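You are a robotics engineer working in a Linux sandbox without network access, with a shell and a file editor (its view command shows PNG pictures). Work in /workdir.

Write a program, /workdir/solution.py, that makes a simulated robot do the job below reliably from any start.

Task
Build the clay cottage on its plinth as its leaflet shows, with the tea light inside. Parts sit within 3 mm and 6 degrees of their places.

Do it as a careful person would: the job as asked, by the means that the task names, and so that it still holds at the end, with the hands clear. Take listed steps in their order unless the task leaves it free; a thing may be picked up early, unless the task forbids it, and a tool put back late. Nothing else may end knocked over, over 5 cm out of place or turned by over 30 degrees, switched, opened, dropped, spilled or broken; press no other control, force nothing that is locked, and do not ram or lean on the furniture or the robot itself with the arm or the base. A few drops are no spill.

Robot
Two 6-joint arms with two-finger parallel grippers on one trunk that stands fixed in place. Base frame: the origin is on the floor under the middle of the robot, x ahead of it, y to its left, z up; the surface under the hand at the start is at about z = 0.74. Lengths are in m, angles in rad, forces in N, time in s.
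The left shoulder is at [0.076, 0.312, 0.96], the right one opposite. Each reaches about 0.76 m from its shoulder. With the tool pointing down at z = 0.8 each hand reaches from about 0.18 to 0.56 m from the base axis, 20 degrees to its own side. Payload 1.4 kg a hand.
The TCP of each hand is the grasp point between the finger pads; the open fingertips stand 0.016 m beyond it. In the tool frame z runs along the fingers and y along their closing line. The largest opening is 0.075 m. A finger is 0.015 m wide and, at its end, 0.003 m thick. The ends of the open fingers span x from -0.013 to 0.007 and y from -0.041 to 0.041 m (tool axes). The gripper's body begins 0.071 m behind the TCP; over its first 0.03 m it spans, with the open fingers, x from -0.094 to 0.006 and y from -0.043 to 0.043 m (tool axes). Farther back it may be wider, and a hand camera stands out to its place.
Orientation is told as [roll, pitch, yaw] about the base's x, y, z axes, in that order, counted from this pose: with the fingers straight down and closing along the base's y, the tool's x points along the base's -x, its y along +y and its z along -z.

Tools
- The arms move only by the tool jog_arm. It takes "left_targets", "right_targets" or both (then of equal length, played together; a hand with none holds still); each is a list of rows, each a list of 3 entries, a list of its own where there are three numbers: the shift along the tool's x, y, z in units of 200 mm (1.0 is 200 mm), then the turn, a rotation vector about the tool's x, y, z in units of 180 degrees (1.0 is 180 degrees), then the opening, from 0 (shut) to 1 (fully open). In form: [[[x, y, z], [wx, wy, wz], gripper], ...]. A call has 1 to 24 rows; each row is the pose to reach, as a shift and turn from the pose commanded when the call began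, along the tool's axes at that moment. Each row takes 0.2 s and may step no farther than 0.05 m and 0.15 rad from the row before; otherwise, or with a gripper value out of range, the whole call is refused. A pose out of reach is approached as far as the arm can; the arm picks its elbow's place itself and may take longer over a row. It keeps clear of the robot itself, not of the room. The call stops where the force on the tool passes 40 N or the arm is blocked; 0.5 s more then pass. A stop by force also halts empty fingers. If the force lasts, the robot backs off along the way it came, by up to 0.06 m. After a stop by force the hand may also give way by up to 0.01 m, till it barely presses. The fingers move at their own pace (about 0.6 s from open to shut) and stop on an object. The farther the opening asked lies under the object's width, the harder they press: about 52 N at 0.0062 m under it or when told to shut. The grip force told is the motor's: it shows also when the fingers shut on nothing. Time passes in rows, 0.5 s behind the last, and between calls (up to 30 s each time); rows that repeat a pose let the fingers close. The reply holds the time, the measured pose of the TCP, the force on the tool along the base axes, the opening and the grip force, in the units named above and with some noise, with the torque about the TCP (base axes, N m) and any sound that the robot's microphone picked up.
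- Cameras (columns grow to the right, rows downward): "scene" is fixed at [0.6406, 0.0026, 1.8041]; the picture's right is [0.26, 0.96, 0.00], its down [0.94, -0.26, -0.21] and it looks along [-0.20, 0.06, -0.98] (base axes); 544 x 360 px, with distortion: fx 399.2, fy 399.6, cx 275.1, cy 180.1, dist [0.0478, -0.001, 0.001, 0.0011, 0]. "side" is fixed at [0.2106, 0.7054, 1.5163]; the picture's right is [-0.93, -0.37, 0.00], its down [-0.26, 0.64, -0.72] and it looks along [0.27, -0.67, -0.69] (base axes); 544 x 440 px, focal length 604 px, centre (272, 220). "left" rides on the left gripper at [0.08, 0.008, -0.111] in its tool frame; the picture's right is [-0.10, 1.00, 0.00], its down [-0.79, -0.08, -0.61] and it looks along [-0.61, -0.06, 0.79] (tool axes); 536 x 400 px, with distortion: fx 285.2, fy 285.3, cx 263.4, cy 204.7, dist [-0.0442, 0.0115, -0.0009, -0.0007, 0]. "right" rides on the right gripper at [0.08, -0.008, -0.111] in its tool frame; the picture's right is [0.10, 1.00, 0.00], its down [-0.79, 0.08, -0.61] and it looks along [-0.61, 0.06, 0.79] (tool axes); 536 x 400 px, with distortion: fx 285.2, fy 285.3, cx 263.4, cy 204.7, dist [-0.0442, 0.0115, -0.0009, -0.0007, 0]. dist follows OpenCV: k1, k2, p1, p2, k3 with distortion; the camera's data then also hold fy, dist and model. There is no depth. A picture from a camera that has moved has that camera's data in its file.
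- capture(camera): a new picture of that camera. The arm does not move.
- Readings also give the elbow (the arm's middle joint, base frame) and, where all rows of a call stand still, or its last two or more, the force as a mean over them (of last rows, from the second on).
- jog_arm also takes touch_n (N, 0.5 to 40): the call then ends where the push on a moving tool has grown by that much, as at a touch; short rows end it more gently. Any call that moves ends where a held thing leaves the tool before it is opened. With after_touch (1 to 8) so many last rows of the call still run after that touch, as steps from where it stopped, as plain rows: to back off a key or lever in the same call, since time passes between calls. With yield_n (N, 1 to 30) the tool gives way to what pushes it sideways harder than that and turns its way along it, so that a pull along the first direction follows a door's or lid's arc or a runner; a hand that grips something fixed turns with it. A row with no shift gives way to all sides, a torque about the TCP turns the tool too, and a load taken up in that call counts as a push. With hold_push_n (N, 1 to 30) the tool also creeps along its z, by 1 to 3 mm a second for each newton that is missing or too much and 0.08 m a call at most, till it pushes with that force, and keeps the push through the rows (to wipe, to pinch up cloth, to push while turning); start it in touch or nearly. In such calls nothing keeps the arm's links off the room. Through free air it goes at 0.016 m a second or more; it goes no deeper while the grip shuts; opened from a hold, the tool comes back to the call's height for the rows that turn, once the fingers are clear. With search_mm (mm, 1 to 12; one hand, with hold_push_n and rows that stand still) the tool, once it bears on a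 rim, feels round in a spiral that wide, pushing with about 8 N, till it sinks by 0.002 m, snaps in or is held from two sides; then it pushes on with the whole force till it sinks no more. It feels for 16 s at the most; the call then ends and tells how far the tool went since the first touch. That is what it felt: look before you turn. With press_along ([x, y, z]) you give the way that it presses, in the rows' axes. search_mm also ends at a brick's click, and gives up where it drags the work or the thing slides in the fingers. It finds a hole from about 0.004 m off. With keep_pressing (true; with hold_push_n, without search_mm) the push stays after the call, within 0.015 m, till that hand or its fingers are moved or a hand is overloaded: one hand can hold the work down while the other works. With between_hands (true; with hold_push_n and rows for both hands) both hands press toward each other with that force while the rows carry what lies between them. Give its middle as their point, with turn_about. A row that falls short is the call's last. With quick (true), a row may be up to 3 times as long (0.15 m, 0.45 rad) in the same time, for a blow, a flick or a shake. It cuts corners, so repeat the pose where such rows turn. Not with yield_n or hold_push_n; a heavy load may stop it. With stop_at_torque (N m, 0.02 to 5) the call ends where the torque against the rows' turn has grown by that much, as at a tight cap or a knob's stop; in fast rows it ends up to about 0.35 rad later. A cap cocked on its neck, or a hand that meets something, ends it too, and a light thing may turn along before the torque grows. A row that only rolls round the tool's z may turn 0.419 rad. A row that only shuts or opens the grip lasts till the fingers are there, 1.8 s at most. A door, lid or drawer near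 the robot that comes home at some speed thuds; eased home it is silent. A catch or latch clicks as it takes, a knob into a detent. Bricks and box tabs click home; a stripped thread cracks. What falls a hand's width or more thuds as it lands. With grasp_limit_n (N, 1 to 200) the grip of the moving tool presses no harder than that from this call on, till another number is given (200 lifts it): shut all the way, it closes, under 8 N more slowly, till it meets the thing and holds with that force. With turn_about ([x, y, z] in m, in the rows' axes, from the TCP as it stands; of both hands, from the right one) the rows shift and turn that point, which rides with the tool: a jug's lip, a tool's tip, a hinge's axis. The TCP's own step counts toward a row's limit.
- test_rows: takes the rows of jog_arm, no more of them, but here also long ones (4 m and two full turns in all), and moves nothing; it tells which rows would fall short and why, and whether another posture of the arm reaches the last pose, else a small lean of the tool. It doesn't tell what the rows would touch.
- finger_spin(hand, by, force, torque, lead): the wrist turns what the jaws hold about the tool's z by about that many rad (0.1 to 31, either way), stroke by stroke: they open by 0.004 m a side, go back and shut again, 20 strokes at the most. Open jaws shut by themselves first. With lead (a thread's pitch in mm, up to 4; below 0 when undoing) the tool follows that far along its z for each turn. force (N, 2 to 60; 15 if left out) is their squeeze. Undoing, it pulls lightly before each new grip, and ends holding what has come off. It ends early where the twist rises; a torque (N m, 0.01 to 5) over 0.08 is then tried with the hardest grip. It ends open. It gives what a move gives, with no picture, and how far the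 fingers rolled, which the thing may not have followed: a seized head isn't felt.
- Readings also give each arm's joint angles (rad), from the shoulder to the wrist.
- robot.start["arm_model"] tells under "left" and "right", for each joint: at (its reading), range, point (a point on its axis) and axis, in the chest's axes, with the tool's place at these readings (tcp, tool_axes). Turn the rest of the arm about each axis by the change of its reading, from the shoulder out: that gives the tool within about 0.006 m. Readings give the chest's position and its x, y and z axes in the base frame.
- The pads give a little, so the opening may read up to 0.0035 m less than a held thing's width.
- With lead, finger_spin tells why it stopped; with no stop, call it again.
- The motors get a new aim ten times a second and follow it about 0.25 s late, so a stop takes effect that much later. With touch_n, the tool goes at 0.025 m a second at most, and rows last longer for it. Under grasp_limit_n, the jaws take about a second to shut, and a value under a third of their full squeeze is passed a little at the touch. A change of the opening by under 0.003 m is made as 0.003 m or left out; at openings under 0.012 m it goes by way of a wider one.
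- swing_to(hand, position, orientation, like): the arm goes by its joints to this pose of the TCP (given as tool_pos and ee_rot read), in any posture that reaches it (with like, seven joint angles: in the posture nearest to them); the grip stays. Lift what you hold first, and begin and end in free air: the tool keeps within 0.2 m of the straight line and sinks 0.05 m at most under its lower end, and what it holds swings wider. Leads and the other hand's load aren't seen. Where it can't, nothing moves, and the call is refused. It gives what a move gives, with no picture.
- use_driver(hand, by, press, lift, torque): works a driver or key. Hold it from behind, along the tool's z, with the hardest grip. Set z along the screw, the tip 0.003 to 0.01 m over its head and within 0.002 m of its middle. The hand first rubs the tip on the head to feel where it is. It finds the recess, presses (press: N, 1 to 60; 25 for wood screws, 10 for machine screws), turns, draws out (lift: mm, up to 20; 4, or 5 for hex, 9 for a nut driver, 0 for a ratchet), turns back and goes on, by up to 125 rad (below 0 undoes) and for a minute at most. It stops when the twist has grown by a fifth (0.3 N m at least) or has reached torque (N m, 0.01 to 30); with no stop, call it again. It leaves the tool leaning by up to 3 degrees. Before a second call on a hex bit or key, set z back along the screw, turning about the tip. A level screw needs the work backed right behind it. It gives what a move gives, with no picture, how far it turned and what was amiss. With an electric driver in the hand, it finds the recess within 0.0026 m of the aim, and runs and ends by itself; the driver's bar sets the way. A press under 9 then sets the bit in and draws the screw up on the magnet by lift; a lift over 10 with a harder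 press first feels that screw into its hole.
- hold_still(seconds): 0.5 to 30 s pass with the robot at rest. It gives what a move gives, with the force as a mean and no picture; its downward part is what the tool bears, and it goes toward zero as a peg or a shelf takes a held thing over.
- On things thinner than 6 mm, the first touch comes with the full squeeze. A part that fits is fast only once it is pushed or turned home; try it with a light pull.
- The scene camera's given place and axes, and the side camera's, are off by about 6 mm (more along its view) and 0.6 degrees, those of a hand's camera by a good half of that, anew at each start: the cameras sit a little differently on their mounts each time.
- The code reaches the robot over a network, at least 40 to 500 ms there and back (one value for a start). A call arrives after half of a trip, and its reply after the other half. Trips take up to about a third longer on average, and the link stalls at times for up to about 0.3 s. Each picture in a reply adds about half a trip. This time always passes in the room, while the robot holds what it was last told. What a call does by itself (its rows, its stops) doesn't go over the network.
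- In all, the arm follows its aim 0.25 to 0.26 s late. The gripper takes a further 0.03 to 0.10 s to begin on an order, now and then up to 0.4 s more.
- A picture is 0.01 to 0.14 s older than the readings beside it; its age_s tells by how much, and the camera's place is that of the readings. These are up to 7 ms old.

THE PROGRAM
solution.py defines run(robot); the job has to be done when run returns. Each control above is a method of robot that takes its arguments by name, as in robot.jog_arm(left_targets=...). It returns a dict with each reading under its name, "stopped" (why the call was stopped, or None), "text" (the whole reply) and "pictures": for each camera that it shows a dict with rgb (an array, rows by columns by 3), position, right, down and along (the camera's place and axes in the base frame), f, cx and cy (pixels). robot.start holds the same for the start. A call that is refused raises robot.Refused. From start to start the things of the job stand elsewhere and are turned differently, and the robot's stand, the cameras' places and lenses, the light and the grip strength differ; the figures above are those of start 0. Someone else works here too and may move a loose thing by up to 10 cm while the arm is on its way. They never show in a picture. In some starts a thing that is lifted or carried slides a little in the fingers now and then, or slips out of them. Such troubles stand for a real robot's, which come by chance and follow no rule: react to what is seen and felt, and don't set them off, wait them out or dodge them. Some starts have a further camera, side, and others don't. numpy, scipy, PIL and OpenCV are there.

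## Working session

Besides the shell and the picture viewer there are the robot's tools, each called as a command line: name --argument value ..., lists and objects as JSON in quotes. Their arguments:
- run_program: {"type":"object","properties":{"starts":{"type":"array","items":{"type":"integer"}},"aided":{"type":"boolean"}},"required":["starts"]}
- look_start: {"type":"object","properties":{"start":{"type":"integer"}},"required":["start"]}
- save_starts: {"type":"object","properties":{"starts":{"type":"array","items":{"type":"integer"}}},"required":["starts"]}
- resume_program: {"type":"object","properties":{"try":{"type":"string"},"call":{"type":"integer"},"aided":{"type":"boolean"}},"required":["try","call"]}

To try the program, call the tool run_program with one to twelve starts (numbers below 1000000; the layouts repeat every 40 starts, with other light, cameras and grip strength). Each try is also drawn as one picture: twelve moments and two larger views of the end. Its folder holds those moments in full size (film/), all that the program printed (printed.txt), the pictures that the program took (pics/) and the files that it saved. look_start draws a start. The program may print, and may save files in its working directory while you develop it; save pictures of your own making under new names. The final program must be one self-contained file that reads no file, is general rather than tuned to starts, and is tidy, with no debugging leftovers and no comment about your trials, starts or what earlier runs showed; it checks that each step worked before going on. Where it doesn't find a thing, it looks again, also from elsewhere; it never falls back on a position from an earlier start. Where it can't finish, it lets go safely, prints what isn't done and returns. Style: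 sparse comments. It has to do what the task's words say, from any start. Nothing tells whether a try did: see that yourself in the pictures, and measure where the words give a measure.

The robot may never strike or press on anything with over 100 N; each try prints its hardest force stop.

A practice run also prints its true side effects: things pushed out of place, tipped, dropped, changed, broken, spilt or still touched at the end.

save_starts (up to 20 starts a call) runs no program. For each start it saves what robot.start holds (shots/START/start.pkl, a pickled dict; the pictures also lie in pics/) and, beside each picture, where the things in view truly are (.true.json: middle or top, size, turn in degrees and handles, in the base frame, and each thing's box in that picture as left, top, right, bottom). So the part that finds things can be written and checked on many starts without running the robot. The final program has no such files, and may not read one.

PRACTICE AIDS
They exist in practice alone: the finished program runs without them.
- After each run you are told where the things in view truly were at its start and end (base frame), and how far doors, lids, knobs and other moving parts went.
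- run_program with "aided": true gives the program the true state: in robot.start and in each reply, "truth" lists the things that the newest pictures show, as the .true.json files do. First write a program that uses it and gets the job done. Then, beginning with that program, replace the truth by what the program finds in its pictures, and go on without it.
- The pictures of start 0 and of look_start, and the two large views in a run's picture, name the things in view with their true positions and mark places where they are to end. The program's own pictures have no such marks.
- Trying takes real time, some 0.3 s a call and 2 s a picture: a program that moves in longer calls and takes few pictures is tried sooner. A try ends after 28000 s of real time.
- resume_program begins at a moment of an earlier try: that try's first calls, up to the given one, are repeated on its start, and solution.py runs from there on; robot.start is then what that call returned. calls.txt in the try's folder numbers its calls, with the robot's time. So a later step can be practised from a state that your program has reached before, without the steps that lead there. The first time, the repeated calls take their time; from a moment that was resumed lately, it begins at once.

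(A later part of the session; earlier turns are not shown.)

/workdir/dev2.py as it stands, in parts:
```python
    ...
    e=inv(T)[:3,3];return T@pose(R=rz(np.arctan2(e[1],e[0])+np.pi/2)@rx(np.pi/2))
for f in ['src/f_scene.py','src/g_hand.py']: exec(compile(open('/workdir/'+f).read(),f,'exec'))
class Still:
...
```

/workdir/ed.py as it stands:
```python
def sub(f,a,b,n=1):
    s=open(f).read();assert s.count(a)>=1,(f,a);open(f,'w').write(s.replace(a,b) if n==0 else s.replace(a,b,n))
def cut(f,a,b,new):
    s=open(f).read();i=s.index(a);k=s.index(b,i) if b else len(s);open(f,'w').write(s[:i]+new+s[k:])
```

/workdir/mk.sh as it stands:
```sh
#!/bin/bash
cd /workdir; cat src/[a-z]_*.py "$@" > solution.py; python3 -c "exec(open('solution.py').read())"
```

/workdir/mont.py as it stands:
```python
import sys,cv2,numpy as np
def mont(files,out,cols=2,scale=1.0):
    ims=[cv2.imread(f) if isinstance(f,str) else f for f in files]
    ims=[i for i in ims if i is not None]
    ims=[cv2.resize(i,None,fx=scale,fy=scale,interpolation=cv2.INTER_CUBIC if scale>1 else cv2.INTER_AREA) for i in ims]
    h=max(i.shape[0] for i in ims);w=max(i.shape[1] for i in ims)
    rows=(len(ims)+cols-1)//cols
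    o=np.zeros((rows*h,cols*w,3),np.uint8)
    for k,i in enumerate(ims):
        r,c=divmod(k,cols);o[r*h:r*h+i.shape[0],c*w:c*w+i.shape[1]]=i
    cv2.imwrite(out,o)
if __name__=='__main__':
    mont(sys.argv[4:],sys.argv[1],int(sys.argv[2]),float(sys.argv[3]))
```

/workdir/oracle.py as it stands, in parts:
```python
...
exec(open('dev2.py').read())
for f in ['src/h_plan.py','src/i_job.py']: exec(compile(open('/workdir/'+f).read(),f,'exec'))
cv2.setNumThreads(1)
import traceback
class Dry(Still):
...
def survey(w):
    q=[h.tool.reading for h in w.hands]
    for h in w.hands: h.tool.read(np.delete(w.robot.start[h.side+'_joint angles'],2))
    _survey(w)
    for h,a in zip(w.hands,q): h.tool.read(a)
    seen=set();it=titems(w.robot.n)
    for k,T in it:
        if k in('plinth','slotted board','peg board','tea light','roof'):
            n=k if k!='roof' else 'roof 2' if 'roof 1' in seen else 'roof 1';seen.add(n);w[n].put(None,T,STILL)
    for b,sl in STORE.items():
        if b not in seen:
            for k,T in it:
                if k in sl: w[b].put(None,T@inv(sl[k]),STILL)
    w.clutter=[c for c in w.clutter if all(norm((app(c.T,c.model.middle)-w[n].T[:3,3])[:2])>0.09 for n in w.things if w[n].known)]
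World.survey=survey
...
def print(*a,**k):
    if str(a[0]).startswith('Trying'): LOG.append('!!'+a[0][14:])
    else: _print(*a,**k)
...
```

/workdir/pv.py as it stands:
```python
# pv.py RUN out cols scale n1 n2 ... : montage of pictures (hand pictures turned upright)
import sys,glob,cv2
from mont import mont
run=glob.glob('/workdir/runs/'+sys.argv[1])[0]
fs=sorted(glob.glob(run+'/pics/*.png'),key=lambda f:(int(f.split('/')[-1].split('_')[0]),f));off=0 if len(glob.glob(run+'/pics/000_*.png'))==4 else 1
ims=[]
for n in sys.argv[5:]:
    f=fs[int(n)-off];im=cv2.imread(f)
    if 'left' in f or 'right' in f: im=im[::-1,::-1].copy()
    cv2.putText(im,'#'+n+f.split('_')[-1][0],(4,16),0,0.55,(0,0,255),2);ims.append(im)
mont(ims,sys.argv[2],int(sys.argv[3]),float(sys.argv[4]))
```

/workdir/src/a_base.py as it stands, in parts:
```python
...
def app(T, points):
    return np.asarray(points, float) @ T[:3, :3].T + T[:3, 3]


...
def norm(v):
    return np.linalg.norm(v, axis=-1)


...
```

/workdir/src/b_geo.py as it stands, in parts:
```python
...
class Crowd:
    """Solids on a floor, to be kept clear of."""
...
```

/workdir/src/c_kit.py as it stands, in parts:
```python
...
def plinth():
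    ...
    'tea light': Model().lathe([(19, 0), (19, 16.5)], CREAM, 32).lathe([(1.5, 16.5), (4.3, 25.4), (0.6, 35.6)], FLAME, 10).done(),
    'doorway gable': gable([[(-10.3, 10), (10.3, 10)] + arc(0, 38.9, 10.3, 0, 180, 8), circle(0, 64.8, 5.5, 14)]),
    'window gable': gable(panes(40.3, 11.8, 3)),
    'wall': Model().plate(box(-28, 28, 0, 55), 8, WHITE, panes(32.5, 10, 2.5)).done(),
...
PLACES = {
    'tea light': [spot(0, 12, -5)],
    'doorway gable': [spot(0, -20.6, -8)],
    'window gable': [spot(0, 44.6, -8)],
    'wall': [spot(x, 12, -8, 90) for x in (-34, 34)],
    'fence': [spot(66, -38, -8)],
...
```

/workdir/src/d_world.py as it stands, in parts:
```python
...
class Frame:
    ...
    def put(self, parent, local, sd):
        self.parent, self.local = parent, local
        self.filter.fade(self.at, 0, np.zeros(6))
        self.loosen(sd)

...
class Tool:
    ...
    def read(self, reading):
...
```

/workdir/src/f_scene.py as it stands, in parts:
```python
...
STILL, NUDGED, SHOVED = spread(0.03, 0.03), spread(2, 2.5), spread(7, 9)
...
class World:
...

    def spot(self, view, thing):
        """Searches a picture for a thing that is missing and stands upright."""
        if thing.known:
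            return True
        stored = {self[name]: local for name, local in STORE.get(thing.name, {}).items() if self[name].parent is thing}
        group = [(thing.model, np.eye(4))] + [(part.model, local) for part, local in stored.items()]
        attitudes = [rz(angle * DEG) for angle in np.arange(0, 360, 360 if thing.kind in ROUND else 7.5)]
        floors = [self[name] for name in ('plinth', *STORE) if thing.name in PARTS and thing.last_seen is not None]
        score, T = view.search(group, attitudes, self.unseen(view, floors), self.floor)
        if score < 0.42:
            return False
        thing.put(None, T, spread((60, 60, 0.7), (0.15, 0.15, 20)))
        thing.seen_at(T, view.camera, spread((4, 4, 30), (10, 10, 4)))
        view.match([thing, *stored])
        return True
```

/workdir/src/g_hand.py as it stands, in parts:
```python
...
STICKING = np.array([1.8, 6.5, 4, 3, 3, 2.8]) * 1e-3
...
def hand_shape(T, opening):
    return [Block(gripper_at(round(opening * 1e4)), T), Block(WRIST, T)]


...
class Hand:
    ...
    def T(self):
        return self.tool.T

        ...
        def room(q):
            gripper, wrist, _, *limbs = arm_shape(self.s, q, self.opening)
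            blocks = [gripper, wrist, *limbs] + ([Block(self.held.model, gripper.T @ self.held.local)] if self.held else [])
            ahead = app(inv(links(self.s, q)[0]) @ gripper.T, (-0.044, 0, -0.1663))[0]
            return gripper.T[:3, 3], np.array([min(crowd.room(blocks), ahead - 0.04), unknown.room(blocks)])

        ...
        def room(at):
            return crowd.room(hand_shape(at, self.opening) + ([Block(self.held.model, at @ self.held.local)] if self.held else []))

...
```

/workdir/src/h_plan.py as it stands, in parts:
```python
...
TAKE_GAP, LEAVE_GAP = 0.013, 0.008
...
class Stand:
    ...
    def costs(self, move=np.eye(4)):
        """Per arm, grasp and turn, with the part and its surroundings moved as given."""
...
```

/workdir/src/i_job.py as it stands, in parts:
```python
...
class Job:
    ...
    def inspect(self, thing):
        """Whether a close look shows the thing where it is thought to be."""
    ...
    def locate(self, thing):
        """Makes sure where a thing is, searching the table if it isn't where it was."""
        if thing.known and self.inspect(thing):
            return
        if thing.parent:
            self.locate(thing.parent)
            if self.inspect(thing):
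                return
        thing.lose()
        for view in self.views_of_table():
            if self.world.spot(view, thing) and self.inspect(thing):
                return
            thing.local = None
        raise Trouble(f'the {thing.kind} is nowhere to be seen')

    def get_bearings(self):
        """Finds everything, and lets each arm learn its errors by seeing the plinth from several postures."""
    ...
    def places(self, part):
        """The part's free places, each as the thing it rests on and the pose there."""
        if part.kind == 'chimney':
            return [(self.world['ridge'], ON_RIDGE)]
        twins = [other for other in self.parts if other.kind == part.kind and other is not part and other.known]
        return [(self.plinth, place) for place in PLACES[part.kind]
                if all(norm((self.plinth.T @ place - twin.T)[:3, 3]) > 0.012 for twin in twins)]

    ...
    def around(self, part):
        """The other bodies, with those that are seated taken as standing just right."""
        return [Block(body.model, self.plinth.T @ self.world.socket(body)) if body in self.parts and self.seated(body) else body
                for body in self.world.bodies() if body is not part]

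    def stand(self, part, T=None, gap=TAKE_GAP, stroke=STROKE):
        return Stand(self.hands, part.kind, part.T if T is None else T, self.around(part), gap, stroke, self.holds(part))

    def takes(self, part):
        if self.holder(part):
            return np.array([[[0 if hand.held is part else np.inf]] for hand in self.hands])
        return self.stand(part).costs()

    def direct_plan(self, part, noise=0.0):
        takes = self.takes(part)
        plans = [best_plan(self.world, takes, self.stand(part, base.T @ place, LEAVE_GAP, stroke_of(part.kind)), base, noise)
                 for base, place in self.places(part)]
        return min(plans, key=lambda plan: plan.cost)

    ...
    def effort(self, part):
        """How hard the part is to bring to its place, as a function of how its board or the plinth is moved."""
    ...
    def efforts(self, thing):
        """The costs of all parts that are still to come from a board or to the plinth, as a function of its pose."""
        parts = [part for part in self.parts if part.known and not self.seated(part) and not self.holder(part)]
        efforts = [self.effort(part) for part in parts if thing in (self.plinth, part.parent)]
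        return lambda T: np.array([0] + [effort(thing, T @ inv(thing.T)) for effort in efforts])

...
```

```bash
cd /workdir && python - <<'E'
from ed import *
sub('oracle.py',"cv2.setNumThreads(1)\n","cv2.setNumThreads(1);STICKING=STICKING*1e-3\n")
E
(timeout 570 python oracle.py '[6,3,16]' > /tmp/o1.txt 2>&1 &  timeout 570 python oracle.py '[28,17,18]' > /tmp/o2.txt 2>&1; wait); cat /tmp/o1.txt /tmp/o2.txt
```

```text
6 UNSEATED cpu 132 sim 629 looks 150 calls 219 teat:L0.2/23 wine:L0.1/8 dooe:L0.1/8 wal2:L2.2/30 wal1:L2.1/30 (NOWATCH) (NOWATCH) (NOWATCH) door:R2.3/53 RELAY !!no grasp brings the fence to its place. RELAY !!no grasp brings the fence to its place. RELAY !!no grasp brings the fence to its place. RELAY !!no grasp brings the fence to its place. RELAY !!no grasp brings the fence to its place. RELAY !!no grasp brings the fence to its place. RELAY !!no grasp brings the fence to its place. RELAY !!no grasp brings the fence to its place. RELAY !!no grasp brings the fence to its place.
3 OK cpu 145 sim 1071 looks 269 calls 424 RELAY (NOWATCH) (NOWATCH) (w46,27) teat:L0.1/8 SLIDE plin [-170, -15] 16 plih:L0.7/38 (NOWATCH) teat:L0.1/8 SLIDE slot [-33, -1] 0 wal1:L1.1/15 (NOWATCH) dooe:L0.2/7>8 (w42,25) wine:L0.2/15 wal1:L2.2/30 wal2:L2.2/30 fene:L0.6/15 door:L0.5/0 roo1:R0.6/30>-5 roo2:R2.9/38>30 ride:R1.1/7>8 chiy:R0.5/15 roue:R0.4/-7>-8 (NOWATCH) popr:R0.5/15
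16 OK cpu 127 sim 1003 looks 264 calls 399 SLIDE plin [-48, -32] 67 plih:L0.1/8 teat:L0.1/15 wine:L0.2/7>8 (NOWATCH) (w42,42) dooe:L0.2/15 wal2:L2.2/30 (NOWATCH) wal1:L2.1/30 door:L0.4/0 (NOWATCH) fene:L0.4/8 roo2:R0.6/-8>28 RELAY (w67,17) roo1:R1.0/30 roo1:R0.7/38>3 ride:R1.1/8 chiy:R0.5/15 popr:R0.3/0 roue:R0.4/0
28 OK cpu 134 sim 1101 looks 294 calls 470 RELAY teat:L0.1/8 SLIDE plin [-139, 36] -25 plih:R0.2/23 teat:R0.1/8 wine:R2.9/60 SLIDE slot [-88, 22] 0 door:L1.3/8 dooe:L0.3/15 wal2:L2.2/30 wal1:L2.1/30 SLIDE slot [73, -19] 0 door:L1.2/8 (NOWATCH) (w42,26) door:L0.4/0 (w42,25) fene:L1.0/22>23 roo2:R0.6/23>-13 FETCH RELAY roo1:R2.0/45 roo1:R0.9/38>3 ride:R1.1/8 chiy:R0.4/7>8 popr:R0.3/0 (NOWATCH) roue:R0.6/8
17 OK cpu 126 sim 959 looks 253 calls 390 SLIDE plin [-116, -10] -29 plih:L0.1/15 teat:L0.1/8 SLIDE slot [-28, 3] 0 wal2:L1.1/7 dooe:L0.3/15 wine:L0.5/30 wal1:L2.2/30 wal2:L2.2/30 fene:L0.6/15 door:L0.4/0 roo2:R0.6/30>-5 (NOWATCH) (w43,22) roo1:R1.9/15>-20 ride:R1.1/7>8 chiy:R0.5/15 (w47,31) roue:R0.4/-8 popr:R0.3/0
18 OK cpu 158 sim 1099 looks 274 calls 437 RELAY (NOWATCH) roo1:L0.1/8 SLIDE plin [-106, 24] 22 plih:R0.2/15 teat:L0.1/8 SLIDE slot [-72, 7] 0 wal1:L1.3/15 wine:L0.2/15 (NOWATCH) (w42,28) dooe:L0.2/8 SLIDE slot [57, -6] 0 wal1:L0.9/7 wal2:L2.2/30 wal1:L2.2/30 (w42,23) door:L0.5/0 (NOWATCH) fene:L0.6/15 roo1:R0.6/-8>28 (NOWATCH) (w42,29) roo2:R2.6/30>24 ride:R1.1/7>8 chiy:R0.4/7>8 roue:R0.4/-8 popr:R0.4/8
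```

```bash
cd /workdir && cat > /tmp/q.py <<'E'
import sys;sys.argv=['x'];__name__='x'
exec(open('/workdir/oracle.py').read())
np.set_printoptions(precision=2,suppress=True,linewidth=200)
LOG=[];r=Dry(6);r.n=6;j=Job(r);j.get_bearings();w=j.world
for n,k in [('tea light',0),('doorway gable',0),('window gable',0),('wall 1',0),('wall 2',1),('door',0)]: w[n].put(w.plinth,PLACES[w[n].kind][k],STILL)
p=w['fence'];print(p.T[:3,3],j.takes(p).min((1,2)))
for base,place in j.places(p):
    s=j.stand(p,base.T@place,LEAVE_GAP);c=s.costs();print(s.T[:3,3],c.min((1,2)),np.isfinite(c).sum(),(~np.isnan(s.closeness)).sum())
    print(c.min(2)[:,:17]);print(j.takes(p).min(2)[:,:17])
print(j.effort(p)(w.plinth,np.eye(4)),j.direct_plan(p).cost)
print(j.efforts(w.plinth)(w.plinth.T))
E
python /tmp/q.py
```

```text
[0.38 0.37 0.75] [0.03  inf]
[ 0.4  -0.01  0.75] [inf inf] 0 69
[[inf inf inf inf inf inf inf inf inf inf inf inf inf inf inf inf inf]
 [inf inf inf inf inf inf inf inf inf inf inf inf inf inf inf inf inf]]
[[ inf  inf 1.24 0.93 0.67 0.45 0.28 0.15 0.07 0.03 0.04 0.09 0.19 0.33 0.53 0.76  inf]
 [ inf  inf  inf  inf  inf  inf  inf  inf  inf  inf  inf  inf  inf  inf  inf  inf  inf]]
0.4290702254032497 inf
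[0.   0.43 2.81 2.8  1.08 0.66 0.79 0.48]
```

```bash
cd /workdir && cat >> /tmp/q.py <<'E'
for g in range(6,12):
  for k in 0,1:
    low=hand_shape(s.tools[g,k],s.widths[g]+s.gap)
    print(g,k,s.closeness[g,k],[(getattr(b,'name',None) or (b.T[:3,3]*1e3).round(),round(Crowd([b],0).room(low)*1e3,1)) for b in j.around(p) if Crowd([b],0).room(low)<0.005])
for c in w.clutter: print(app(c.T,c.model.verts).min(0),app(c.T,c.model.verts).max(0))
E
python /tmp/q.py | tail -22; python pv.py 022_start6 /tmp/a.png 1 1.6 4
```

```text
[[inf inf inf inf inf inf inf inf inf inf inf inf inf inf inf inf inf]
 [inf inf inf inf inf inf inf inf inf inf inf inf inf inf inf inf inf]]
[[ inf  inf 1.24 0.93 0.67 0.45 0.28 0.15 0.07 0.03 0.04 0.09 0.19 0.33 0.53 0.76  inf]
 [ inf  inf  inf  inf  inf  inf  inf  inf  inf  inf  inf  inf  inf  inf  inf  inf  inf]]
0.4290702254032497 inf
[0.   0.43 2.81 2.8  1.08 0.66 0.79 0.48]
6 0 nan [(array([  0.,   0., 740.]), np.float64(-13.6))]
6 1 inf [(array([414.,  58., 746.]), np.float64(-5.7)), (array([444.,  95., 746.]), np.float64(-0.0)), (array([450.,  27., 746.]), np.float64(-1.7))]
7 0 inf [(array([  0.,   0., 740.]), np.float64(-13.6))]
7 1 inf [(array([414.,  58., 746.]), np.float64(-3.9)), (array([450.,  27., 746.]), np.float64(-0.7))]
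8 0 inf [(array([  0.,   0., 740.]), np.float64(-14.5))]
8 1 inf [(array([414.,  58., 746.]), np.float64(-3.9)), (array([450.,  27., 746.]), np.float64(-0.7))]
9 0 inf [(array([414.,  58., 746.]), np.float64(4.0)), (array([  0.,   0., 740.]), np.float64(-14.2))]
9 1 inf [(array([414.,  58., 746.]), np.float64(-3.9)), (array([450.,  27., 746.]), np.float64(0.9))]
10 0 inf [(array([414.,  58., 746.]), np.float64(0.7)), (array([  0.,   0., 740.]), np.float64(-10.7))]
10 1 inf [(array([414.,  58., 746.]), np.float64(-3.9)), (array([450.,  27., 746.]), np.float64(1.6))]
11 0 inf [(array([414.,  58., 746.]), np.float64(-1.9)), (array([  0.,   0., 740.]), np.float64(-5.8))]
11 1 inf [(array([414.,  58., 746.]), np.float64(-3.9)), (array([450.,  27., 746.]), np.float64(3.2)), (array([  0.,   0., 740.]), np.float64(4.3))]
[ 0.38 -0.49  0.74] [ 0.57 -0.35  0.78]
[ 0.61 -0.51  0.74] [ 0.71 -0.44  0.81]
[ 0.37 -0.07  0.74] [ 0.41 -0.04  0.81]
[ 0.74 -0.49  0.74] [ 0.83 -0.44  0.81]
```

View /tmp/a.png

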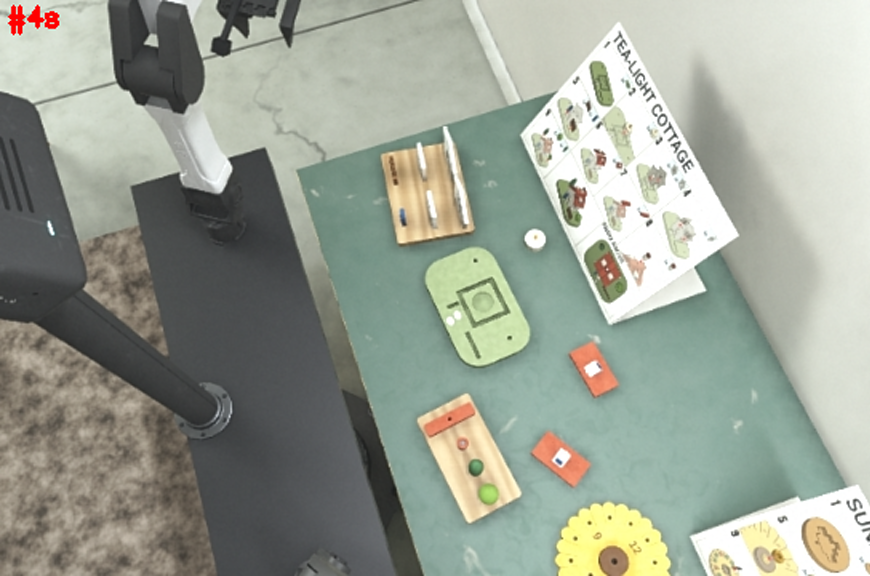

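```bash
cd /workdir && python - <<'E'
from ed import *
sub('oracle.py',">0.09 for n",">0.13 for n")
I='src/i_job.py'
sub(I,"""            if self.world.spot(view, thing) and self.inspect(thing):
                return
""","""            if self.world.spot(view, thing) and self.inspect(thing):
                return self.world.unclutter(thing)
""")
sub('src/f_scene.py',"""    def spot(self, view, thing):""","""    def unclutter(self, thing):
        \"\"\"Forgets the clutter that has turned out to be this thing.\"\"\"
        self.clutter = [block for block in self.clutter if norm((app(block.T, block.model.middle) - thing.T[:3, 3])[:2]) > thing.model.radius]

    def spot(self, view, thing):""")
E
./mk.sh dev_live.py
(for i in $(seq 1 12); do sleep 120; top -b -n1 | head -12 | tail -9; done > /tmp/top.txt 2>&1 &)
```

```text
(no output)
```

run_program --starts '[13,14,15,16,17,18,19,20,21,22,43,68]' --aided true

```text
start 13: the program ran to its end; ended at 1711 s after 767 calls; force stops 0; side effects: none; picture: runs/023_start13/film.png
truly, at the start (base frame, m): cottage plinth middle [0.556, -0.026, 0.747], turned -175.0 degrees; doorway gable middle [0.542, 0.233, 0.789], turned -103.0 degrees; window gable middle [0.518, 0.131, 0.789], turned -103.0 degrees; side wall middle [0.488, 0.245, 0.773], turned -103.0 degrees; side wall middle [0.465, 0.144, 0.773], turned -103.0 degrees; clay door middle [0.411, 0.156, 0.768], turned -103.0 degrees; clay fence middle [0.434, 0.257, 0.763], turned -103.0 degrees; roof half middle [0.385, -0.038, 0.752], turned -31.0 degrees; roof half middle [0.61, -0.287, 0.752], turned -14.0 degrees; roof ridge middle [0.448, -0.176, 0.756], turned -112.0 degrees; chimney middle [0.431, -0.219, 0.763], turned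 -112.0 degrees; poplar tree middle [0.414, -0.261, 0.78], turned -112.0 degrees; round tree middle [0.397, -0.303, 0.766], turned -112.0 degrees; battery tea light middle [0.341, 0.124, 0.758], turned 175.0 degrees; peg board middle [0.423, -0.238, 0.747], turned -112.0 degrees; slotted board middle [0.476, 0.194, 0.747], turned -103.0 degrees
truly, at the end (base frame, m): cottage plinth middle [0.442, -0.026, 0.747], turned 160.0 degrees; doorway gable middle [0.449, -0.006, 0.789], turned -20.0 degrees; window gable middle [0.426, -0.069, 0.789], turned 160.0 degrees; side wall middle [0.469, -0.05, 0.773], turned 71.0 degrees; side wall middle [0.406, -0.025, 0.773], turned -110.0 degrees; clay door middle [0.471, 0.005, 0.768], turned 71.0 degrees; clay fence middle [0.393, 0.032, 0.763], turned 160.0 degrees; roof half middle [0.41, -0.026, 0.822], turned 160.0 degrees; roof half middle [0.466, -0.046, 0.822], turned -20.0 degrees; roof ridge middle [0.436, -0.039, 0.836], turned -20.0 degrees; chimney middle [0.436, -0.039, 0.855], turned -140.0 degrees; poplar tree middle [0.506, -0.085, 0.782], turned 141.0 degrees; round tree middle [0.357, -0.025, 0.768], turned 142.0 degrees; battery tea light middle [0.437, -0.037, 0.767], turned -23.0 degrees; clock movement middle [0.442, -0.561, 0.774], turned -98.0 degrees; peg board middle [0.423, -0.238, 0.747], turned -112.0 degrees
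The cottage is built.

start 14: the program ran to its end; ended at 1942 s after 810 calls; force stops 0; side effects: none; picture: runs/023_start14/film.png
truly, at the start (base frame, m): cottage plinth middle [0.322, 0.024, 0.747], turned -94.0 degrees; doorway gable middle [0.505, 0.317, 0.789], turned -91.0 degrees; window gable middle [0.502, 0.212, 0.789], turned -91.0 degrees; side wall middle [0.45, 0.317, 0.773], turned -91.0 degrees; side wall middle [0.447, 0.213, 0.773], turned -91.0 degrees; clay door middle [0.392, 0.214, 0.768], turned -91.0 degrees; clay fence middle [0.395, 0.318, 0.763], turned -91.0 degrees; roof half middle [0.485, 0.066, 0.752], turned -84.0 degrees; roof half middle [0.536, -0.141, 0.752], turned -77.0 degrees; roof ridge middle [0.36, -0.176, 0.756], turned -71.0 degrees; chimney middle [0.375, -0.22, 0.763], turned -71.0 degrees; poplar tree middle [0.39, -0.263, 0.78], turned -71.0 degrees; round tree middle [0.404, -0.306, 0.766], turned -71.0 degrees; battery tea light middle [0.32, 0.256, 0.758], turned 146.0 degrees; peg board middle [0.382, -0.239, 0.747], turned -71.0 degrees; slotted board middle [0.448, 0.265, 0.747], turned -91.0 degrees
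truly, at the end (base frame, m): cottage plinth middle [0.325, 0.024, 0.747], turned -95.0 degrees; doorway gable middle [0.305, 0.026, 0.789], turned -95.0 degrees; window gable middle [0.37, 0.02, 0.789], turned -95.0 degrees; side wall middle [0.34, 0.056, 0.773], turned 175.0 degrees; side wall middle [0.334, -0.011, 0.773], turned -5.0 degrees; clay door middle [0.393, 0.215, 0.768], turned -91.0 degrees; clay fence middle [0.282, -0.039, 0.763], turned -95.0 degrees; roof half middle [0.485, 0.066, 0.752], turned -84.0 degrees; roof half middle [0.536, -0.141, 0.752], turned -77.0 degrees; roof ridge middle [0.36, -0.176, 0.756], turned -71.0 degrees; chimney middle [0.375, -0.22, 0.763], turned -71.0 degrees; poplar tree middle [0.39, -0.263, 0.78], turned -71.0 degrees; round tree middle [0.404, -0.306, 0.766], turned -71.0 degrees; battery tea light middle [0.337, 0.024, 0.767], turned 112.0 degrees; clock movement middle [0.342, -0.511, 0.774], turned -98.0 degrees; clock case middle [0.449, -0.68, 0.755], turned -90.0 degrees
Trying again: the window gable does not go into its place.
Trying again: the window gable does not go into its place.
Trying again: the window gable does not go into its place.
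Trying again: the window gable does not go into its place.
Trying again: no grasp brings the door to its place.
Trying again: no grasp brings the door to its place.
Trying again: no grasp brings the door to its place.
Trying again: no grasp brings the door to its place.
Trying again: no grasp brings the door to its place.
Trying again: no grasp brings the door to its place.
Trying again: no grasp brings the door to its place.
Trying again: no grasp brings the door to its place.
Trying again: no grasp brings the door to its place.
Not in place: door, roof 1, roof 2, ridge, chimney, poplar, round tree.

start 15: the program ran to its end; ended at 1558 s after 799 calls; force stops 0; side effects: none; picture: runs/023_start15/film.png
truly, at the start (base frame, m): cottage plinth middle [0.549, -0.03, 0.747], turned -90.0 degrees; doorway gable middle [0.564, 0.268, 0.789], turned -86.0 degrees; window gable middle [0.571, 0.163, 0.789], turned -86.0 degrees; side wall middle [0.509, 0.264, 0.773], turned -86.0 degrees; side wall middle [0.516, 0.16, 0.773], turned -86.0 degrees; clay door middle [0.461, 0.157, 0.768], turned -86.0 degrees; clay fence middle [0.455, 0.26, 0.763], turned -86.0 degrees; roof half middle [0.688, -0.2, 0.752], turned 85.0 degrees; roof half middle [0.631, -0.327, 0.752], turned -58.0 degrees; roof ridge middle [0.472, -0.187, 0.756], turned -88.0 degrees; chimney middle [0.473, -0.234, 0.763], turned -88.0 degrees; poplar tree middle [0.475, -0.279, 0.78], turned -88.0 degrees; round tree middle [0.476, -0.323, 0.766], turned -88.0 degrees; battery tea light middle [0.673, -0.055, 0.758], turned 96.0 degrees; slotted board middle [0.513, 0.212, 0.747], turned -86.0 degrees; peg board middle [0.474, -0.254, 0.747], turned -88.0 degrees
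truly, at the end (base frame, m): cottage plinth middle [0.388, -0.027, 0.747], turned -66.0 degrees; doorway gable middle [0.369, -0.036, 0.789], turned -66.0 degrees; window gable middle [0.429, -0.009, 0.789], turned -66.0 degrees; side wall middle [0.412, -0.054, 0.773], turned 24.0 degrees; side wall middle [0.384, 0.008, 0.773], turned 24.0 degrees; clay door middle [0.345, -0.028, 0.768], turned -155.0 degrees; clay fence middle [0.38, -0.103, 0.763], turned -66.0 degrees; roof half middle [0.41, -0.049, 0.822], turned -66.0 degrees; roof half middle [0.388, 0.005, 0.822], turned 114.0 degrees; roof ridge middle [0.398, -0.024, 0.836], turned -66.0 degrees; chimney middle [0.399, -0.024, 0.855], turned -146.0 degrees; poplar tree middle [0.386, 0.059, 0.782], turned 114.0 degrees; round tree middle [0.445, -0.09, 0.768], turned -66.0 degrees; battery tea light middle [0.399, -0.022, 0.767], turned 168.0 degrees; clock movement middle [0.442, -0.561, 0.774], turned -98.0 degrees; sunflower dial middle [0.589, -0.515, 0.749], turned -80.0 degrees
Trying again: the tea light sits badly in the fingers.
The cottage is built.

start 16: the program ran to its end; ended at 2080 s after 1009 calls; force stops 0; side effects: none; picture: runs/023_start16/film.png
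truly, at the start (base frame, m): cottage plinth middle [0.426, 0.066, 0.747], turned -103.0 degrees; doorway gable middle [0.558, 0.378, 0.789], turned -92.0 degrees; window gable middle [0.553, 0.273, 0.789], turned -92.0 degrees; side wall middle [0.503, 0.38, 0.773], turned -92.0 degrees; side wall middle [0.498, 0.276, 0.773], turned -92.0 degrees; clay door middle [0.443, 0.278, 0.768], turned -92.0 degrees; clay fence middle [0.448, 0.382, 0.763], turned -92.0 degrees; roof half middle [0.579, -0.039, 0.752], turned 162.0 degrees; roof half middle [0.511, -0.242, 0.752], turned -111.0 degrees; roof ridge middle [0.353, -0.125, 0.756], turned -81.0 degrees; chimney middle [0.36, -0.171, 0.763], turned -81.0 degrees; poplar tree middle [0.367, -0.216, 0.78], turned -81.0 degrees; round tree middle [0.374, -0.26, 0.766], turned -81.0 degrees; battery tea light middle [0.561, 0.128, 0.758], turned -36.0 degrees; peg board middle [0.363, -0.191, 0.747], turned -81.0 degrees; slotted board middle [0.501, 0.328, 0.747], turned -92.0 degrees
truly, at the end (base frame, m): cottage plinth middle [0.426, 0.066, 0.747], turned -103.0 degrees; doorway gable middle [0.405, 0.07, 0.789], turned 77.0 degrees; window gable middle [0.471, 0.054, 0.789], turned -103.0 degrees; side wall middle [0.43, 0.029, 0.773], turned 167.0 degrees; side wall middle [0.445, 0.096, 0.773], turned -13.0 degrees; clay door middle [0.391, 0.091, 0.768], turned -13.0 degrees; clay fence middle [0.374, 0.01, 0.763], turned -103.0 degrees; roof half middle [0.446, 0.09, 0.822], turned 76.0 degrees; roof half middle [0.432, 0.033, 0.822], turned -103.0 degrees; roof ridge middle [0.437, 0.063, 0.836], turned -104.0 degrees; chimney middle [0.437, 0.063, 0.855], turned -143.0 degrees; poplar tree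 middle [0.477, 0.136, 0.782], turned -124.0 degrees; round tree middle [0.433, -0.018, 0.768], turned 57.0 degrees; battery tea light middle [0.437, 0.062, 0.767], turned -77.0 degrees; clock movement middle [0.392, -0.461, 0.774], turned -98.0 degrees; clock case middle [0.499, -0.63, 0.755], turned -90.0 degrees
Trying again: the roof does not go into its place.
Trying again: the roof does not go into its place.
Trying again: the round tree does not go into its place.
The cottage is built.

start 17: the program ran to its end; ended at 1506 s after 728 calls; force stops 0; side effects: none; picture: runs/023_start17/film.png
truly, at the start (base frame, m): cottage plinth middle [0.512, 0.016, 0.747], turned -23.0 degrees; doorway gable middle [0.585, 0.317, 0.789], turned -84.0 degrees; window gable middle [0.595, 0.213, 0.789], turned -84.0 degrees; side wall middle [0.531, 0.311, 0.773], turned -84.0 degrees; side wall middle [0.541, 0.207, 0.773], turned -84.0 degrees; clay door middle [0.486, 0.202, 0.768], turned -84.0 degrees; clay fence middle [0.476, 0.306, 0.763], turned -84.0 degrees; roof half middle [0.553, -0.153, 0.752], turned -87.0 degrees; roof half middle [0.544, -0.266, 0.752], turned 59.0 degrees; roof ridge middle [0.425, -0.154, 0.756], turned -99.0 degrees; chimney middle [0.417, -0.2, 0.763], turned -99.0 degrees; poplar tree middle [0.41, -0.245, 0.78], turned -99.0 degrees; round tree middle [0.403, -0.289, 0.766], turned -99.0 degrees; battery tea light middle [0.292, -0.038, 0.758], turned 104.0 degrees; peg board middle [0.414, -0.22, 0.747], turned -99.0 degrees; slotted board middle [0.536, 0.259, 0.747], turned -84.0 degrees
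truly, at the end (base frame, m): cottage plinth middle [0.391, 0.011, 0.747], turned -51.0 degrees; doorway gable middle [0.375, -0.003, 0.789], turned -51.0 degrees; window gable middle [0.426, 0.039, 0.789], turned -51.0 degrees; side wall middle [0.421, -0.009, 0.773], turned 39.0 degrees; side wall middle [0.378, 0.044, 0.773], turned 39.0 degrees; clay door middle [0.35, -0.002, 0.768], turned -140.0 degrees; clay fence middle [0.403, -0.065, 0.763], turned 129.0 degrees; roof half middle [0.381, 0.04, 0.822], turned 129.0 degrees; roof half middle [0.419, -0.005, 0.822], turned -51.0 degrees; roof ridge middle [0.401, 0.018, 0.836], turned -51.0 degrees; chimney middle [0.417, -0.2, 0.763], turned -99.0 degrees; poplar tree middle [0.41, -0.245, 0.78], turned -99.0 degrees; round tree middle [0.403, -0.289, 0.766], turned -99.0 degrees; battery tea light middle [0.4, 0.017, 0.767], turned 113.0 degrees; clock movement middle [0.392, -0.511, 0.774], turned -98.0 degrees; clock case middle [0.499, -0.68, 0.755], turned -90.0 degrees
Trying again: the wall is askew under other parts.
Trying again: the wall is askew under other parts.
Trying again: the wall is askew under other parts.
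Trying again: the wall is askew under other parts.
Trying again: the wall is askew under other parts.
Trying again: the wall is askew under other parts.
Trying again: the wall is askew under other parts.
Trying again: the wall is askew under other parts.
Trying again: the wall is askew under other parts.
Not in place: wall 1, chimney, poplar, round tree.

start 18: the program ran to its end; ended at 1695 s after 902 calls; force stops 0; side effects: none; picture: runs/023_start18/film.png
truly, at the start (base frame, m): cottage plinth middle [0.516, -0.038, 0.747], turned -87.0 degrees; doorway gable middle [0.628, 0.255, 0.789], turned -98.0 degrees; window gable middle [0.614, 0.151, 0.789], turned -98.0 degrees; side wall middle [0.574, 0.262, 0.773], turned -98.0 degrees; side wall middle [0.56, 0.159, 0.773], turned -98.0 degrees; clay door middle [0.505, 0.166, 0.768], turned -98.0 degrees; clay fence middle [0.519, 0.27, 0.763], turned -98.0 degrees; roof half middle [0.33, -0.021, 0.752], turned 16.0 degrees; roof half middle [0.65, -0.226, 0.752], turned 84.0 degrees; roof ridge middle [0.38, -0.226, 0.756], turned -100.0 degrees; chimney middle [0.372, -0.273, 0.763], turned -100.0 degrees; poplar tree middle [0.364, -0.317, 0.78], turned -100.0 degrees; round tree middle [0.357, -0.361, 0.766], turned -100.0 degrees; battery tea light middle [0.306, 0.116, 0.758], turned 72.0 degrees; peg board middle [0.368, -0.292, 0.747], turned -100.0 degrees; slotted board middle [0.567, 0.211, 0.747], turned -98.0 degrees
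truly, at the end (base frame, m): cottage plinth middle [0.411, -0.02, 0.747], turned -67.0 degrees; doorway gable middle [0.393, -0.028, 0.789], turned 113.0 degrees; window gable middle [0.453, -0.003, 0.789], turned -67.0 degrees; side wall middle [0.437, -0.047, 0.773], turned -157.0 degrees; side wall middle [0.409, 0.015, 0.773], turned 23.0 degrees; clay door middle [0.369, -0.02, 0.768], turned -157.0 degrees; clay fence middle [0.403, -0.096, 0.763], turned 113.0 degrees; roof half middle [0.411, 0.012, 0.822], turned 113.0 degrees; roof half middle [0.434, -0.043, 0.822], turned -67.0 degrees; roof ridge middle [0.422, -0.017, 0.836], turned -67.0 degrees; chimney middle [0.422, -0.017, 0.855], turned 153.0 degrees; poplar tree middle [0.412, 0.067, 0.782], turned 53.0 degrees; round tree middle [0.467, -0.084, 0.768], turned -67.0 degrees; battery tea light middle [0.422, -0.016, 0.767], turned 145.0 degrees; clock movement middle [0.392, -0.561, 0.774], turned -98.0 degrees; peg board middle [0.368, -0.292, 0.747], turned -100.0 degrees
The cottage is built.

start 19: the program ran to its end; ended at 1509 s after 780 calls; force stops 0; side effects: none; picture: runs/023_start19/film.png
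truly, at the start (base frame, m): cottage plinth middle [0.575, 0.023, 0.747], turned -175.0 degrees; doorway gable middle [0.563, 0.281, 0.789], turned -90.0 degrees; window gable middle [0.563, 0.176, 0.789], turned -90.0 degrees; side wall middle [0.508, 0.281, 0.773], turned -90.0 degrees; side wall middle [0.508, 0.177, 0.773], turned -90.0 degrees; clay door middle [0.453, 0.177, 0.768], turned -90.0 degrees; clay fence middle [0.453, 0.281, 0.763], turned -90.0 degrees; roof half middle [0.734, -0.277, 0.752], turned 15.0 degrees; roof half middle [0.633, -0.224, 0.752], turned -68.0 degrees; roof ridge middle [0.488, -0.142, 0.756], turned -93.0 degrees; chimney middle [0.485, -0.189, 0.763], turned -93.0 degrees; poplar tree middle [0.482, -0.234, 0.78], turned -93.0 degrees; round tree middle [0.48, -0.279, 0.766], turned -93.0 degrees; battery tea light middle [0.359, 0.138, 0.758], turned 146.0 degrees; clock movement middle [0.442, -0.511, 0.774], turned -98.0 degrees; sunflower dial middle [0.589, -0.465, 0.749], turned -80.0 degrees
truly, at the end (base frame, m): cottage plinth middle [0.433, 0.021, 0.747], turned 169.0 degrees; doorway gable middle [0.436, 0.041, 0.789], turned -11.0 degrees; window gable middle [0.423, -0.023, 0.789], turned -11.0 degrees; side wall middle [0.396, 0.015, 0.773], turned 79.0 degrees; side wall middle [0.463, 0.003, 0.773], turned -102.0 degrees; clay door middle [0.456, 0.056, 0.768], turned -101.0 degrees; clay fence middle [0.375, 0.071, 0.763], turned -11.0 degrees; roof half middle [0.459, 0.005, 0.822], turned -11.0 degrees; roof half middle [0.401, 0.015, 0.822], turned 169.0 degrees; roof ridge middle [0.429, 0.01, 0.836], turned -11.0 degrees; chimney middle [0.429, 0.01, 0.855], turned -151.0 degrees; poplar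 tree middle [0.504, -0.028, 0.782], turned -90.0 degrees; round tree middle [0.348, 0.01, 0.768], turned 149.0 degrees; battery tea light middle [0.429, 0.009, 0.767], turned 154.0 degrees; clock movement middle [0.442, -0.511, 0.774], turned -98.0 degrees; clock case middle [0.549, -0.68, 0.755], turned -90.0 degrees
The cottage is built.

start 20: the program ran to its end; ended at 1702 s after 768 calls; force stops 0; side effects: none; picture: runs/023_start20/film.png
truly, at the start (base frame, m): cottage plinth middle [0.454, -0.076, 0.747], turned -25.0 degrees; doorway gable middle [0.527, 0.23, 0.789], turned -91.0 degrees; window gable middle [0.526, 0.126, 0.789], turned -91.0 degrees; side wall middle [0.472, 0.23, 0.773], turned -91.0 degrees; side wall middle [0.471, 0.126, 0.773], turned -91.0 degrees; clay door middle [0.416, 0.127, 0.768], turned -91.0 degrees; clay fence middle [0.417, 0.231, 0.763], turned -91.0 degrees; roof half middle [0.58, -0.242, 0.752], turned -111.0 degrees; roof half middle [0.618, -0.336, 0.752], turned 71.0 degrees; roof ridge middle [0.445, -0.267, 0.756], turned -88.0 degrees; chimney middle [0.447, -0.314, 0.763], turned -88.0 degrees; poplar tree middle [0.448, -0.359, 0.78], turned -88.0 degrees; round tree middle [0.45, -0.404, 0.766], turned -88.0 degrees; battery tea light middle [0.646, 0.08, 0.758], turned -82.0 degrees; clock movement middle [0.392, -0.611, 0.774], turned -98.0 degrees; peg board middle [0.447, -0.334, 0.747], turned -88.0 degrees
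truly, at the end (base frame, m): cottage plinth middle [0.378, -0.042, 0.747], turned -64.0 degrees; doorway gable middle [0.359, -0.052, 0.789], turned -64.0 degrees; window gable middle [0.418, -0.023, 0.789], turned -64.0 degrees; side wall middle [0.403, -0.069, 0.773], turned 26.0 degrees; side wall middle [0.374, -0.007, 0.773], turned 26.0 degrees; clay door middle [0.336, -0.045, 0.768], turned -154.0 degrees; clay fence middle [0.372, -0.118, 0.763], turned 116.0 degrees; roof half middle [0.403, -0.063, 0.822], turned -64.0 degrees; roof half middle [0.377, -0.01, 0.822], turned 116.0 degrees; roof ridge middle [0.389, -0.038, 0.836], turned -64.0 degrees; chimney middle [0.39, -0.038, 0.855], turned -45.0 degrees; poplar tree middle [0.374, 0.044, 0.782], turned -65.0 degrees; round tree middle [0.437, -0.103, 0.768], turned -25.0 degrees; battery tea light middle [0.389, -0.038, 0.767], turned -106.0 degrees; clock movement middle [0.392, -0.611, 0.774], turned -98.0 degrees; peg board middle [0.447, -0.334, 0.747], turned -88.0 degrees
Trying again: the left arm was stopped.
The cottage is built.

start 21: the program ran to its end; ended at 1580 s after 841 calls; force stops 0; side effects: none; picture: runs/023_start21/film.png
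truly, at the start (base frame, m): cottage plinth middle [0.486, 0.017, 0.747], turned 166.0 degrees; doorway gable middle [0.647, 0.28, 0.789], turned -96.0 degrees; window gable middle [0.635, 0.176, 0.789], turned -97.0 degrees; side wall middle [0.592, 0.286, 0.773], turned -96.0 degrees; side wall middle [0.58, 0.182, 0.773], turned -96.0 degrees; clay door middle [0.526, 0.189, 0.768], turned -96.0 degrees; clay fence middle [0.537, 0.292, 0.763], turned -96.0 degrees; roof half middle [0.614, -0.14, 0.752], turned -98.0 degrees; roof half middle [0.6, -0.289, 0.752], turned -63.0 degrees; roof ridge middle [0.462, -0.133, 0.756], turned -97.0 degrees; chimney middle [0.456, -0.179, 0.763], turned -97.0 degrees; poplar tree middle [0.45, -0.224, 0.78], turned -97.0 degrees; round tree middle [0.444, -0.269, 0.766], turned -97.0 degrees; battery tea light middle [0.444, 0.269, 0.758], turned -60.0 degrees; clock movement middle [0.442, -0.511, 0.774], turned -98.0 degrees; peg board middle [0.453, -0.199, 0.747], turned -97.0 degrees
truly, at the end (base frame, m): cottage plinth middle [0.415, 0.007, 0.747], turned 156.0 degrees; doorway gable middle [0.423, 0.027, 0.789], turned 156.0 degrees; window gable middle [0.397, -0.034, 0.789], turned 156.0 degrees; side wall middle [0.378, 0.009, 0.773], turned 66.0 degrees; side wall middle [0.441, -0.017, 0.773], turned -114.0 degrees; clay door middle [0.445, 0.037, 0.768], turned -113.0 degrees; clay fence middle [0.37, 0.068, 0.763], turned 156.0 degrees; roof half middle [0.437, -0.015, 0.822], turned -24.0 degrees; roof half middle [0.383, 0.009, 0.822], turned 156.0 degrees; roof ridge middle [0.408, -0.005, 0.836], turned -24.0 degrees; chimney middle [0.408, -0.005, 0.855], turned -143.0 degrees; poplar tree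 middle [0.475, -0.057, 0.782], turned 136.0 degrees; round tree middle [0.33, 0.015, 0.768], turned 156.0 degrees; battery tea light middle [0.41, -0.003, 0.767], turned 76.0 degrees; clock movement middle [0.442, -0.511, 0.774], turned -98.0 degrees; clock case middle [0.549, -0.68, 0.755], turned -90.0 degrees
Trying again: the roof slipped out of the fingers.
Trying again: the wall is askew under other parts.
The cottage is built.

start 22: the program ran to its end; ended at 1737 s after 815 calls; force stops 0; side effects: none; picture: runs/023_start22/film.png
truly, at the start (base frame, m): cottage plinth middle [0.46, 0.011, 0.747], turned -96.0 degrees; doorway gable middle [0.518, 0.315, 0.789], turned -96.0 degrees; window gable middle [0.507, 0.211, 0.789], turned -96.0 degrees; side wall middle [0.463, 0.32, 0.773], turned -96.0 degrees; side wall middle [0.452, 0.217, 0.773], turned -96.0 degrees; clay door middle [0.398, 0.223, 0.768], turned -96.0 degrees; clay fence middle [0.408, 0.326, 0.763], turned -96.0 degrees; roof half middle [0.57, -0.177, 0.752], turned -113.0 degrees; roof half middle [0.615, -0.291, 0.752], turned -158.0 degrees; roof ridge middle [0.374, -0.148, 0.756], turned -90.0 degrees; chimney middle [0.374, -0.195, 0.763], turned -90.0 degrees; poplar tree middle [0.374, -0.24, 0.78], turned -90.0 degrees; round tree middle [0.374, -0.285, 0.766], turned -90.0 degrees; battery tea light middle [0.267, -0.051, 0.758], turned 14.0 degrees; clock movement middle [0.342, -0.511, 0.774], turned -98.0 degrees; sunflower dial middle [0.489, -0.465, 0.749], turned -80.0 degrees
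truly, at the end (base frame, m): cottage plinth middle [0.46, 0.011, 0.747], turned -96.0 degrees; doorway gable middle [0.439, 0.013, 0.789], turned 84.0 degrees; window gable middle [0.504, 0.006, 0.789], turned -95.0 degrees; side wall middle [0.469, -0.025, 0.773], turned 174.0 degrees; side wall middle [0.474, 0.043, 0.773], turned -5.0 degrees; clay door middle [0.422, 0.03, 0.768], turned 174.0 degrees; clay fence middle [0.416, -0.051, 0.763], turned 84.0 degrees; roof half middle [0.47, -0.02, 0.822], turned -96.0 degrees; roof half middle [0.476, 0.039, 0.822], turned 84.0 degrees; roof ridge middle [0.471, 0.009, 0.836], turned -96.0 degrees; chimney middle [0.472, 0.009, 0.855], turned -116.0 degrees; poplar tree middle [0.501, 0.087, 0.782], turned -155.0 degrees; round tree middle [0.479, -0.072, 0.768], turned -95.0 degrees; battery tea light middle [0.472, 0.009, 0.767], turned -65.0 degrees; clock movement middle [0.342, -0.511, 0.774], turned -98.0 degrees; clock case middle [0.449, -0.68, 0.755], turned -90.0 degrees
Trying again: the tea light is not where it was.
The cottage is built.

start 43: the program ran to its end; ended at 3517 s after 1487 calls; force stops 0; side effects: none; picture: runs/023_start43/film.png
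truly, at the start (base frame, m): cottage plinth middle [0.574, 0.017, 0.747], turned -80.0 degrees; doorway gable middle [0.591, 0.32, 0.789], turned -88.0 degrees; window gable middle [0.594, 0.215, 0.789], turned -88.0 degrees; side wall middle [0.536, 0.318, 0.773], turned -88.0 degrees; side wall middle [0.539, 0.214, 0.773], turned -88.0 degrees; clay door middle [0.484, 0.212, 0.768], turned -88.0 degrees; clay fence middle [0.481, 0.316, 0.763], turned -88.0 degrees; roof half middle [0.587, -0.153, 0.752], turned 70.0 degrees; roof half middle [0.676, -0.295, 0.752], turned 92.0 degrees; roof ridge middle [0.47, -0.158, 0.756], turned -94.0 degrees; chimney middle [0.467, -0.205, 0.763], turned -94.0 degrees; poplar tree middle [0.463, -0.25, 0.78], turned -94.0 degrees; round tree middle [0.46, -0.295, 0.766], turned -94.0 degrees; battery tea light middle [0.447, 0.014, 0.758], turned -73.0 degrees; clock movement middle [0.442, -0.511, 0.774], turned -98.0 degrees; peg board middle [0.465, -0.225, 0.747], turned -94.0 degrees
truly, at the end (base frame, m): cottage plinth middle [0.399, 0.005, 0.747], turned -61.0 degrees; doorway gable middle [0.381, -0.005, 0.789], turned 119.0 degrees; window gable middle [0.439, 0.026, 0.789], turned -61.0 degrees; side wall middle [0.427, -0.019, 0.773], turned -151.0 degrees; side wall middle [0.393, 0.04, 0.773], turned 29.0 degrees; clay door middle [0.357, 0.0, 0.768], turned 29.0 degrees; clay fence middle [0.398, -0.071, 0.763], turned 119.0 degrees; roof half middle [0.425, -0.015, 0.822], turned -61.0 degrees; roof half middle [0.396, 0.036, 0.822], turned 119.0 degrees; roof ridge middle [0.418, -0.004, 0.841], turned 24.0 degrees; chimney middle [0.428, -0.022, 0.838], turned -141.0 degrees; poplar tree middle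 [0.391, 0.091, 0.782], turned -41.0 degrees; round tree middle [0.462, -0.053, 0.768], turned -61.0 degrees; battery tea light middle [0.41, 0.011, 0.767], turned 127.0 degrees; clock movement middle [0.442, -0.511, 0.774], turned -98.0 degrees; clock case middle [0.549, -0.68, 0.755], turned -90.0 degrees
Trying again: the chimney is nowhere to be seen.
Trying again: the chimney is nowhere to be seen.
Trying again: the chimney is nowhere to be seen.
Trying again: the chimney is nowhere to be seen.
Trying again: the chimney is nowhere to be seen.
Trying again: the chimney is nowhere to be seen.
Trying again: the chimney is nowhere to be seen.
Trying again: the chimney is nowhere to be seen.
Trying again: the chimney is nowhere to be seen.
Trying again: the chimney is nowhere to be seen.
Trying again: the chimney is nowhere to be seen.
Trying again: the ridge is nowhere to be seen.
Trying again: the ridge is nowhere to be seen.
Trying again: the ridge is nowhere to be seen.
Trying again: the ridge is nowhere to be seen.
Trying again: the ridge is nowhere to be seen.
Trying again: the ridge is nowhere to be seen.
Trying again: the ridge is nowhere to be seen.
Trying again: the ridge is nowhere to be seen.
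Trying again: the ridge is nowhere to be seen.
Trying again: the ridge is nowhere to be seen.
Trying again: the ridge is nowhere to be seen.
Trying again: the ridge is nowhere to be seen.
Trying again: the ridge is nowhere to be seen.
Trying again: the ridge is nowhere to be seen.
Trying again: the ridge is nowhere to be seen.
Trying again: the ridge is nowhere to be seen.
Not in place: ridge, chimney.

start 68: the program ran to its end; ended at 2682 s after 1165 calls; force stops 0; side effects: none; picture: runs/023_start68/film.png
truly, at the start (base frame, m): cottage plinth middle [0.545, -0.058, 0.747], turned 1.0 degrees; doorway gable middle [0.641, 0.185, 0.789], turned -104.0 degrees; window gable middle [0.616, 0.083, 0.789], turned -104.0 degrees; side wall middle [0.588, 0.198, 0.773], turned -104.0 degrees; side wall middle [0.562, 0.097, 0.773], turned -104.0 degrees; clay door middle [0.509, 0.11, 0.768], turned -104.0 degrees; clay fence middle [0.534, 0.211, 0.763], turned -104.0 degrees; roof half middle [0.761, -0.376, 0.752], turned 126.0 degrees; roof half middle [0.544, -0.354, 0.752], turned 0.0 degrees; roof ridge middle [0.39, -0.209, 0.756], turned -73.0 degrees; chimney middle [0.403, -0.254, 0.763], turned -73.0 degrees; poplar tree middle [0.416, -0.297, 0.78], turned -73.0 degrees; round tree middle [0.429, -0.34, 0.766], turned -73.0 degrees; battery tea light middle [0.39, -0.027, 0.758], turned -22.0 degrees; clock movement middle [0.442, -0.611, 0.774], turned -98.0 degrees; peg board middle [0.409, -0.273, 0.747], turned -73.0 degrees
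truly, at the end (base frame, m): cottage plinth middle [0.4, -0.037, 0.747], turned -61.0 degrees; doorway gable middle [0.382, -0.047, 0.789], turned 119.0 degrees; window gable middle [0.44, -0.015, 0.789], turned -61.0 degrees; side wall middle [0.395, -0.002, 0.773], turned -151.0 degrees; side wall middle [0.427, -0.061, 0.773], turned 29.0 degrees; clay door middle [0.358, -0.042, 0.768], turned 30.0 degrees; clay fence middle [0.4, -0.113, 0.763], turned -61.0 degrees; roof half middle [0.397, -0.005, 0.822], turned 120.0 degrees; roof half middle [0.425, -0.057, 0.822], turned -60.0 degrees; roof ridge middle [0.39, -0.209, 0.756], turned -73.0 degrees; chimney middle [0.403, -0.254, 0.763], turned -73.0 degrees; poplar tree middle [0.416, -0.297, 0.78], turned -73.0 degrees; round tree middle [0.429, -0.34, 0.766], turned -73.0 degrees; battery tea light middle [0.411, -0.031, 0.767], turned 99.0 degrees; clock movement middle [0.442, -0.611, 0.774], turned -98.0 degrees; peg board middle [0.409, -0.273, 0.747], turned -73.0 degrees
Trying again: the wall is nowhere to be seen.
Trying again: the wall is nowhere to be seen.
Trying again: the wall is nowhere to be seen.
Trying again: the wall is nowhere to be seen.
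Trying again: the wall is nowhere to be seen.
Trying again: the wall is nowhere to be seen.
Trying again: the wall is nowhere to be seen.
Trying again: the wall is nowhere to be seen.
Trying again: the wall is nowhere to be seen.
Trying again: the wall is nowhere to be seen.
Trying again: the wall is nowhere to be seen.
Trying again: the wall is nowhere to be seen.
Trying again: the wall is nowhere to be seen.
Trying again: the wall is nowhere to be seen.
Trying again: the wall is nowhere to be seen.
Trying again: the wall is nowhere to be seen.
Trying again: the wall is nowhere to be seen.
Trying again: the wall is nowhere to be seen.
Trying again: the wall is nowhere to be seen.
Not in place: wall 1, ridge, chimney, poplar, round tree.
```

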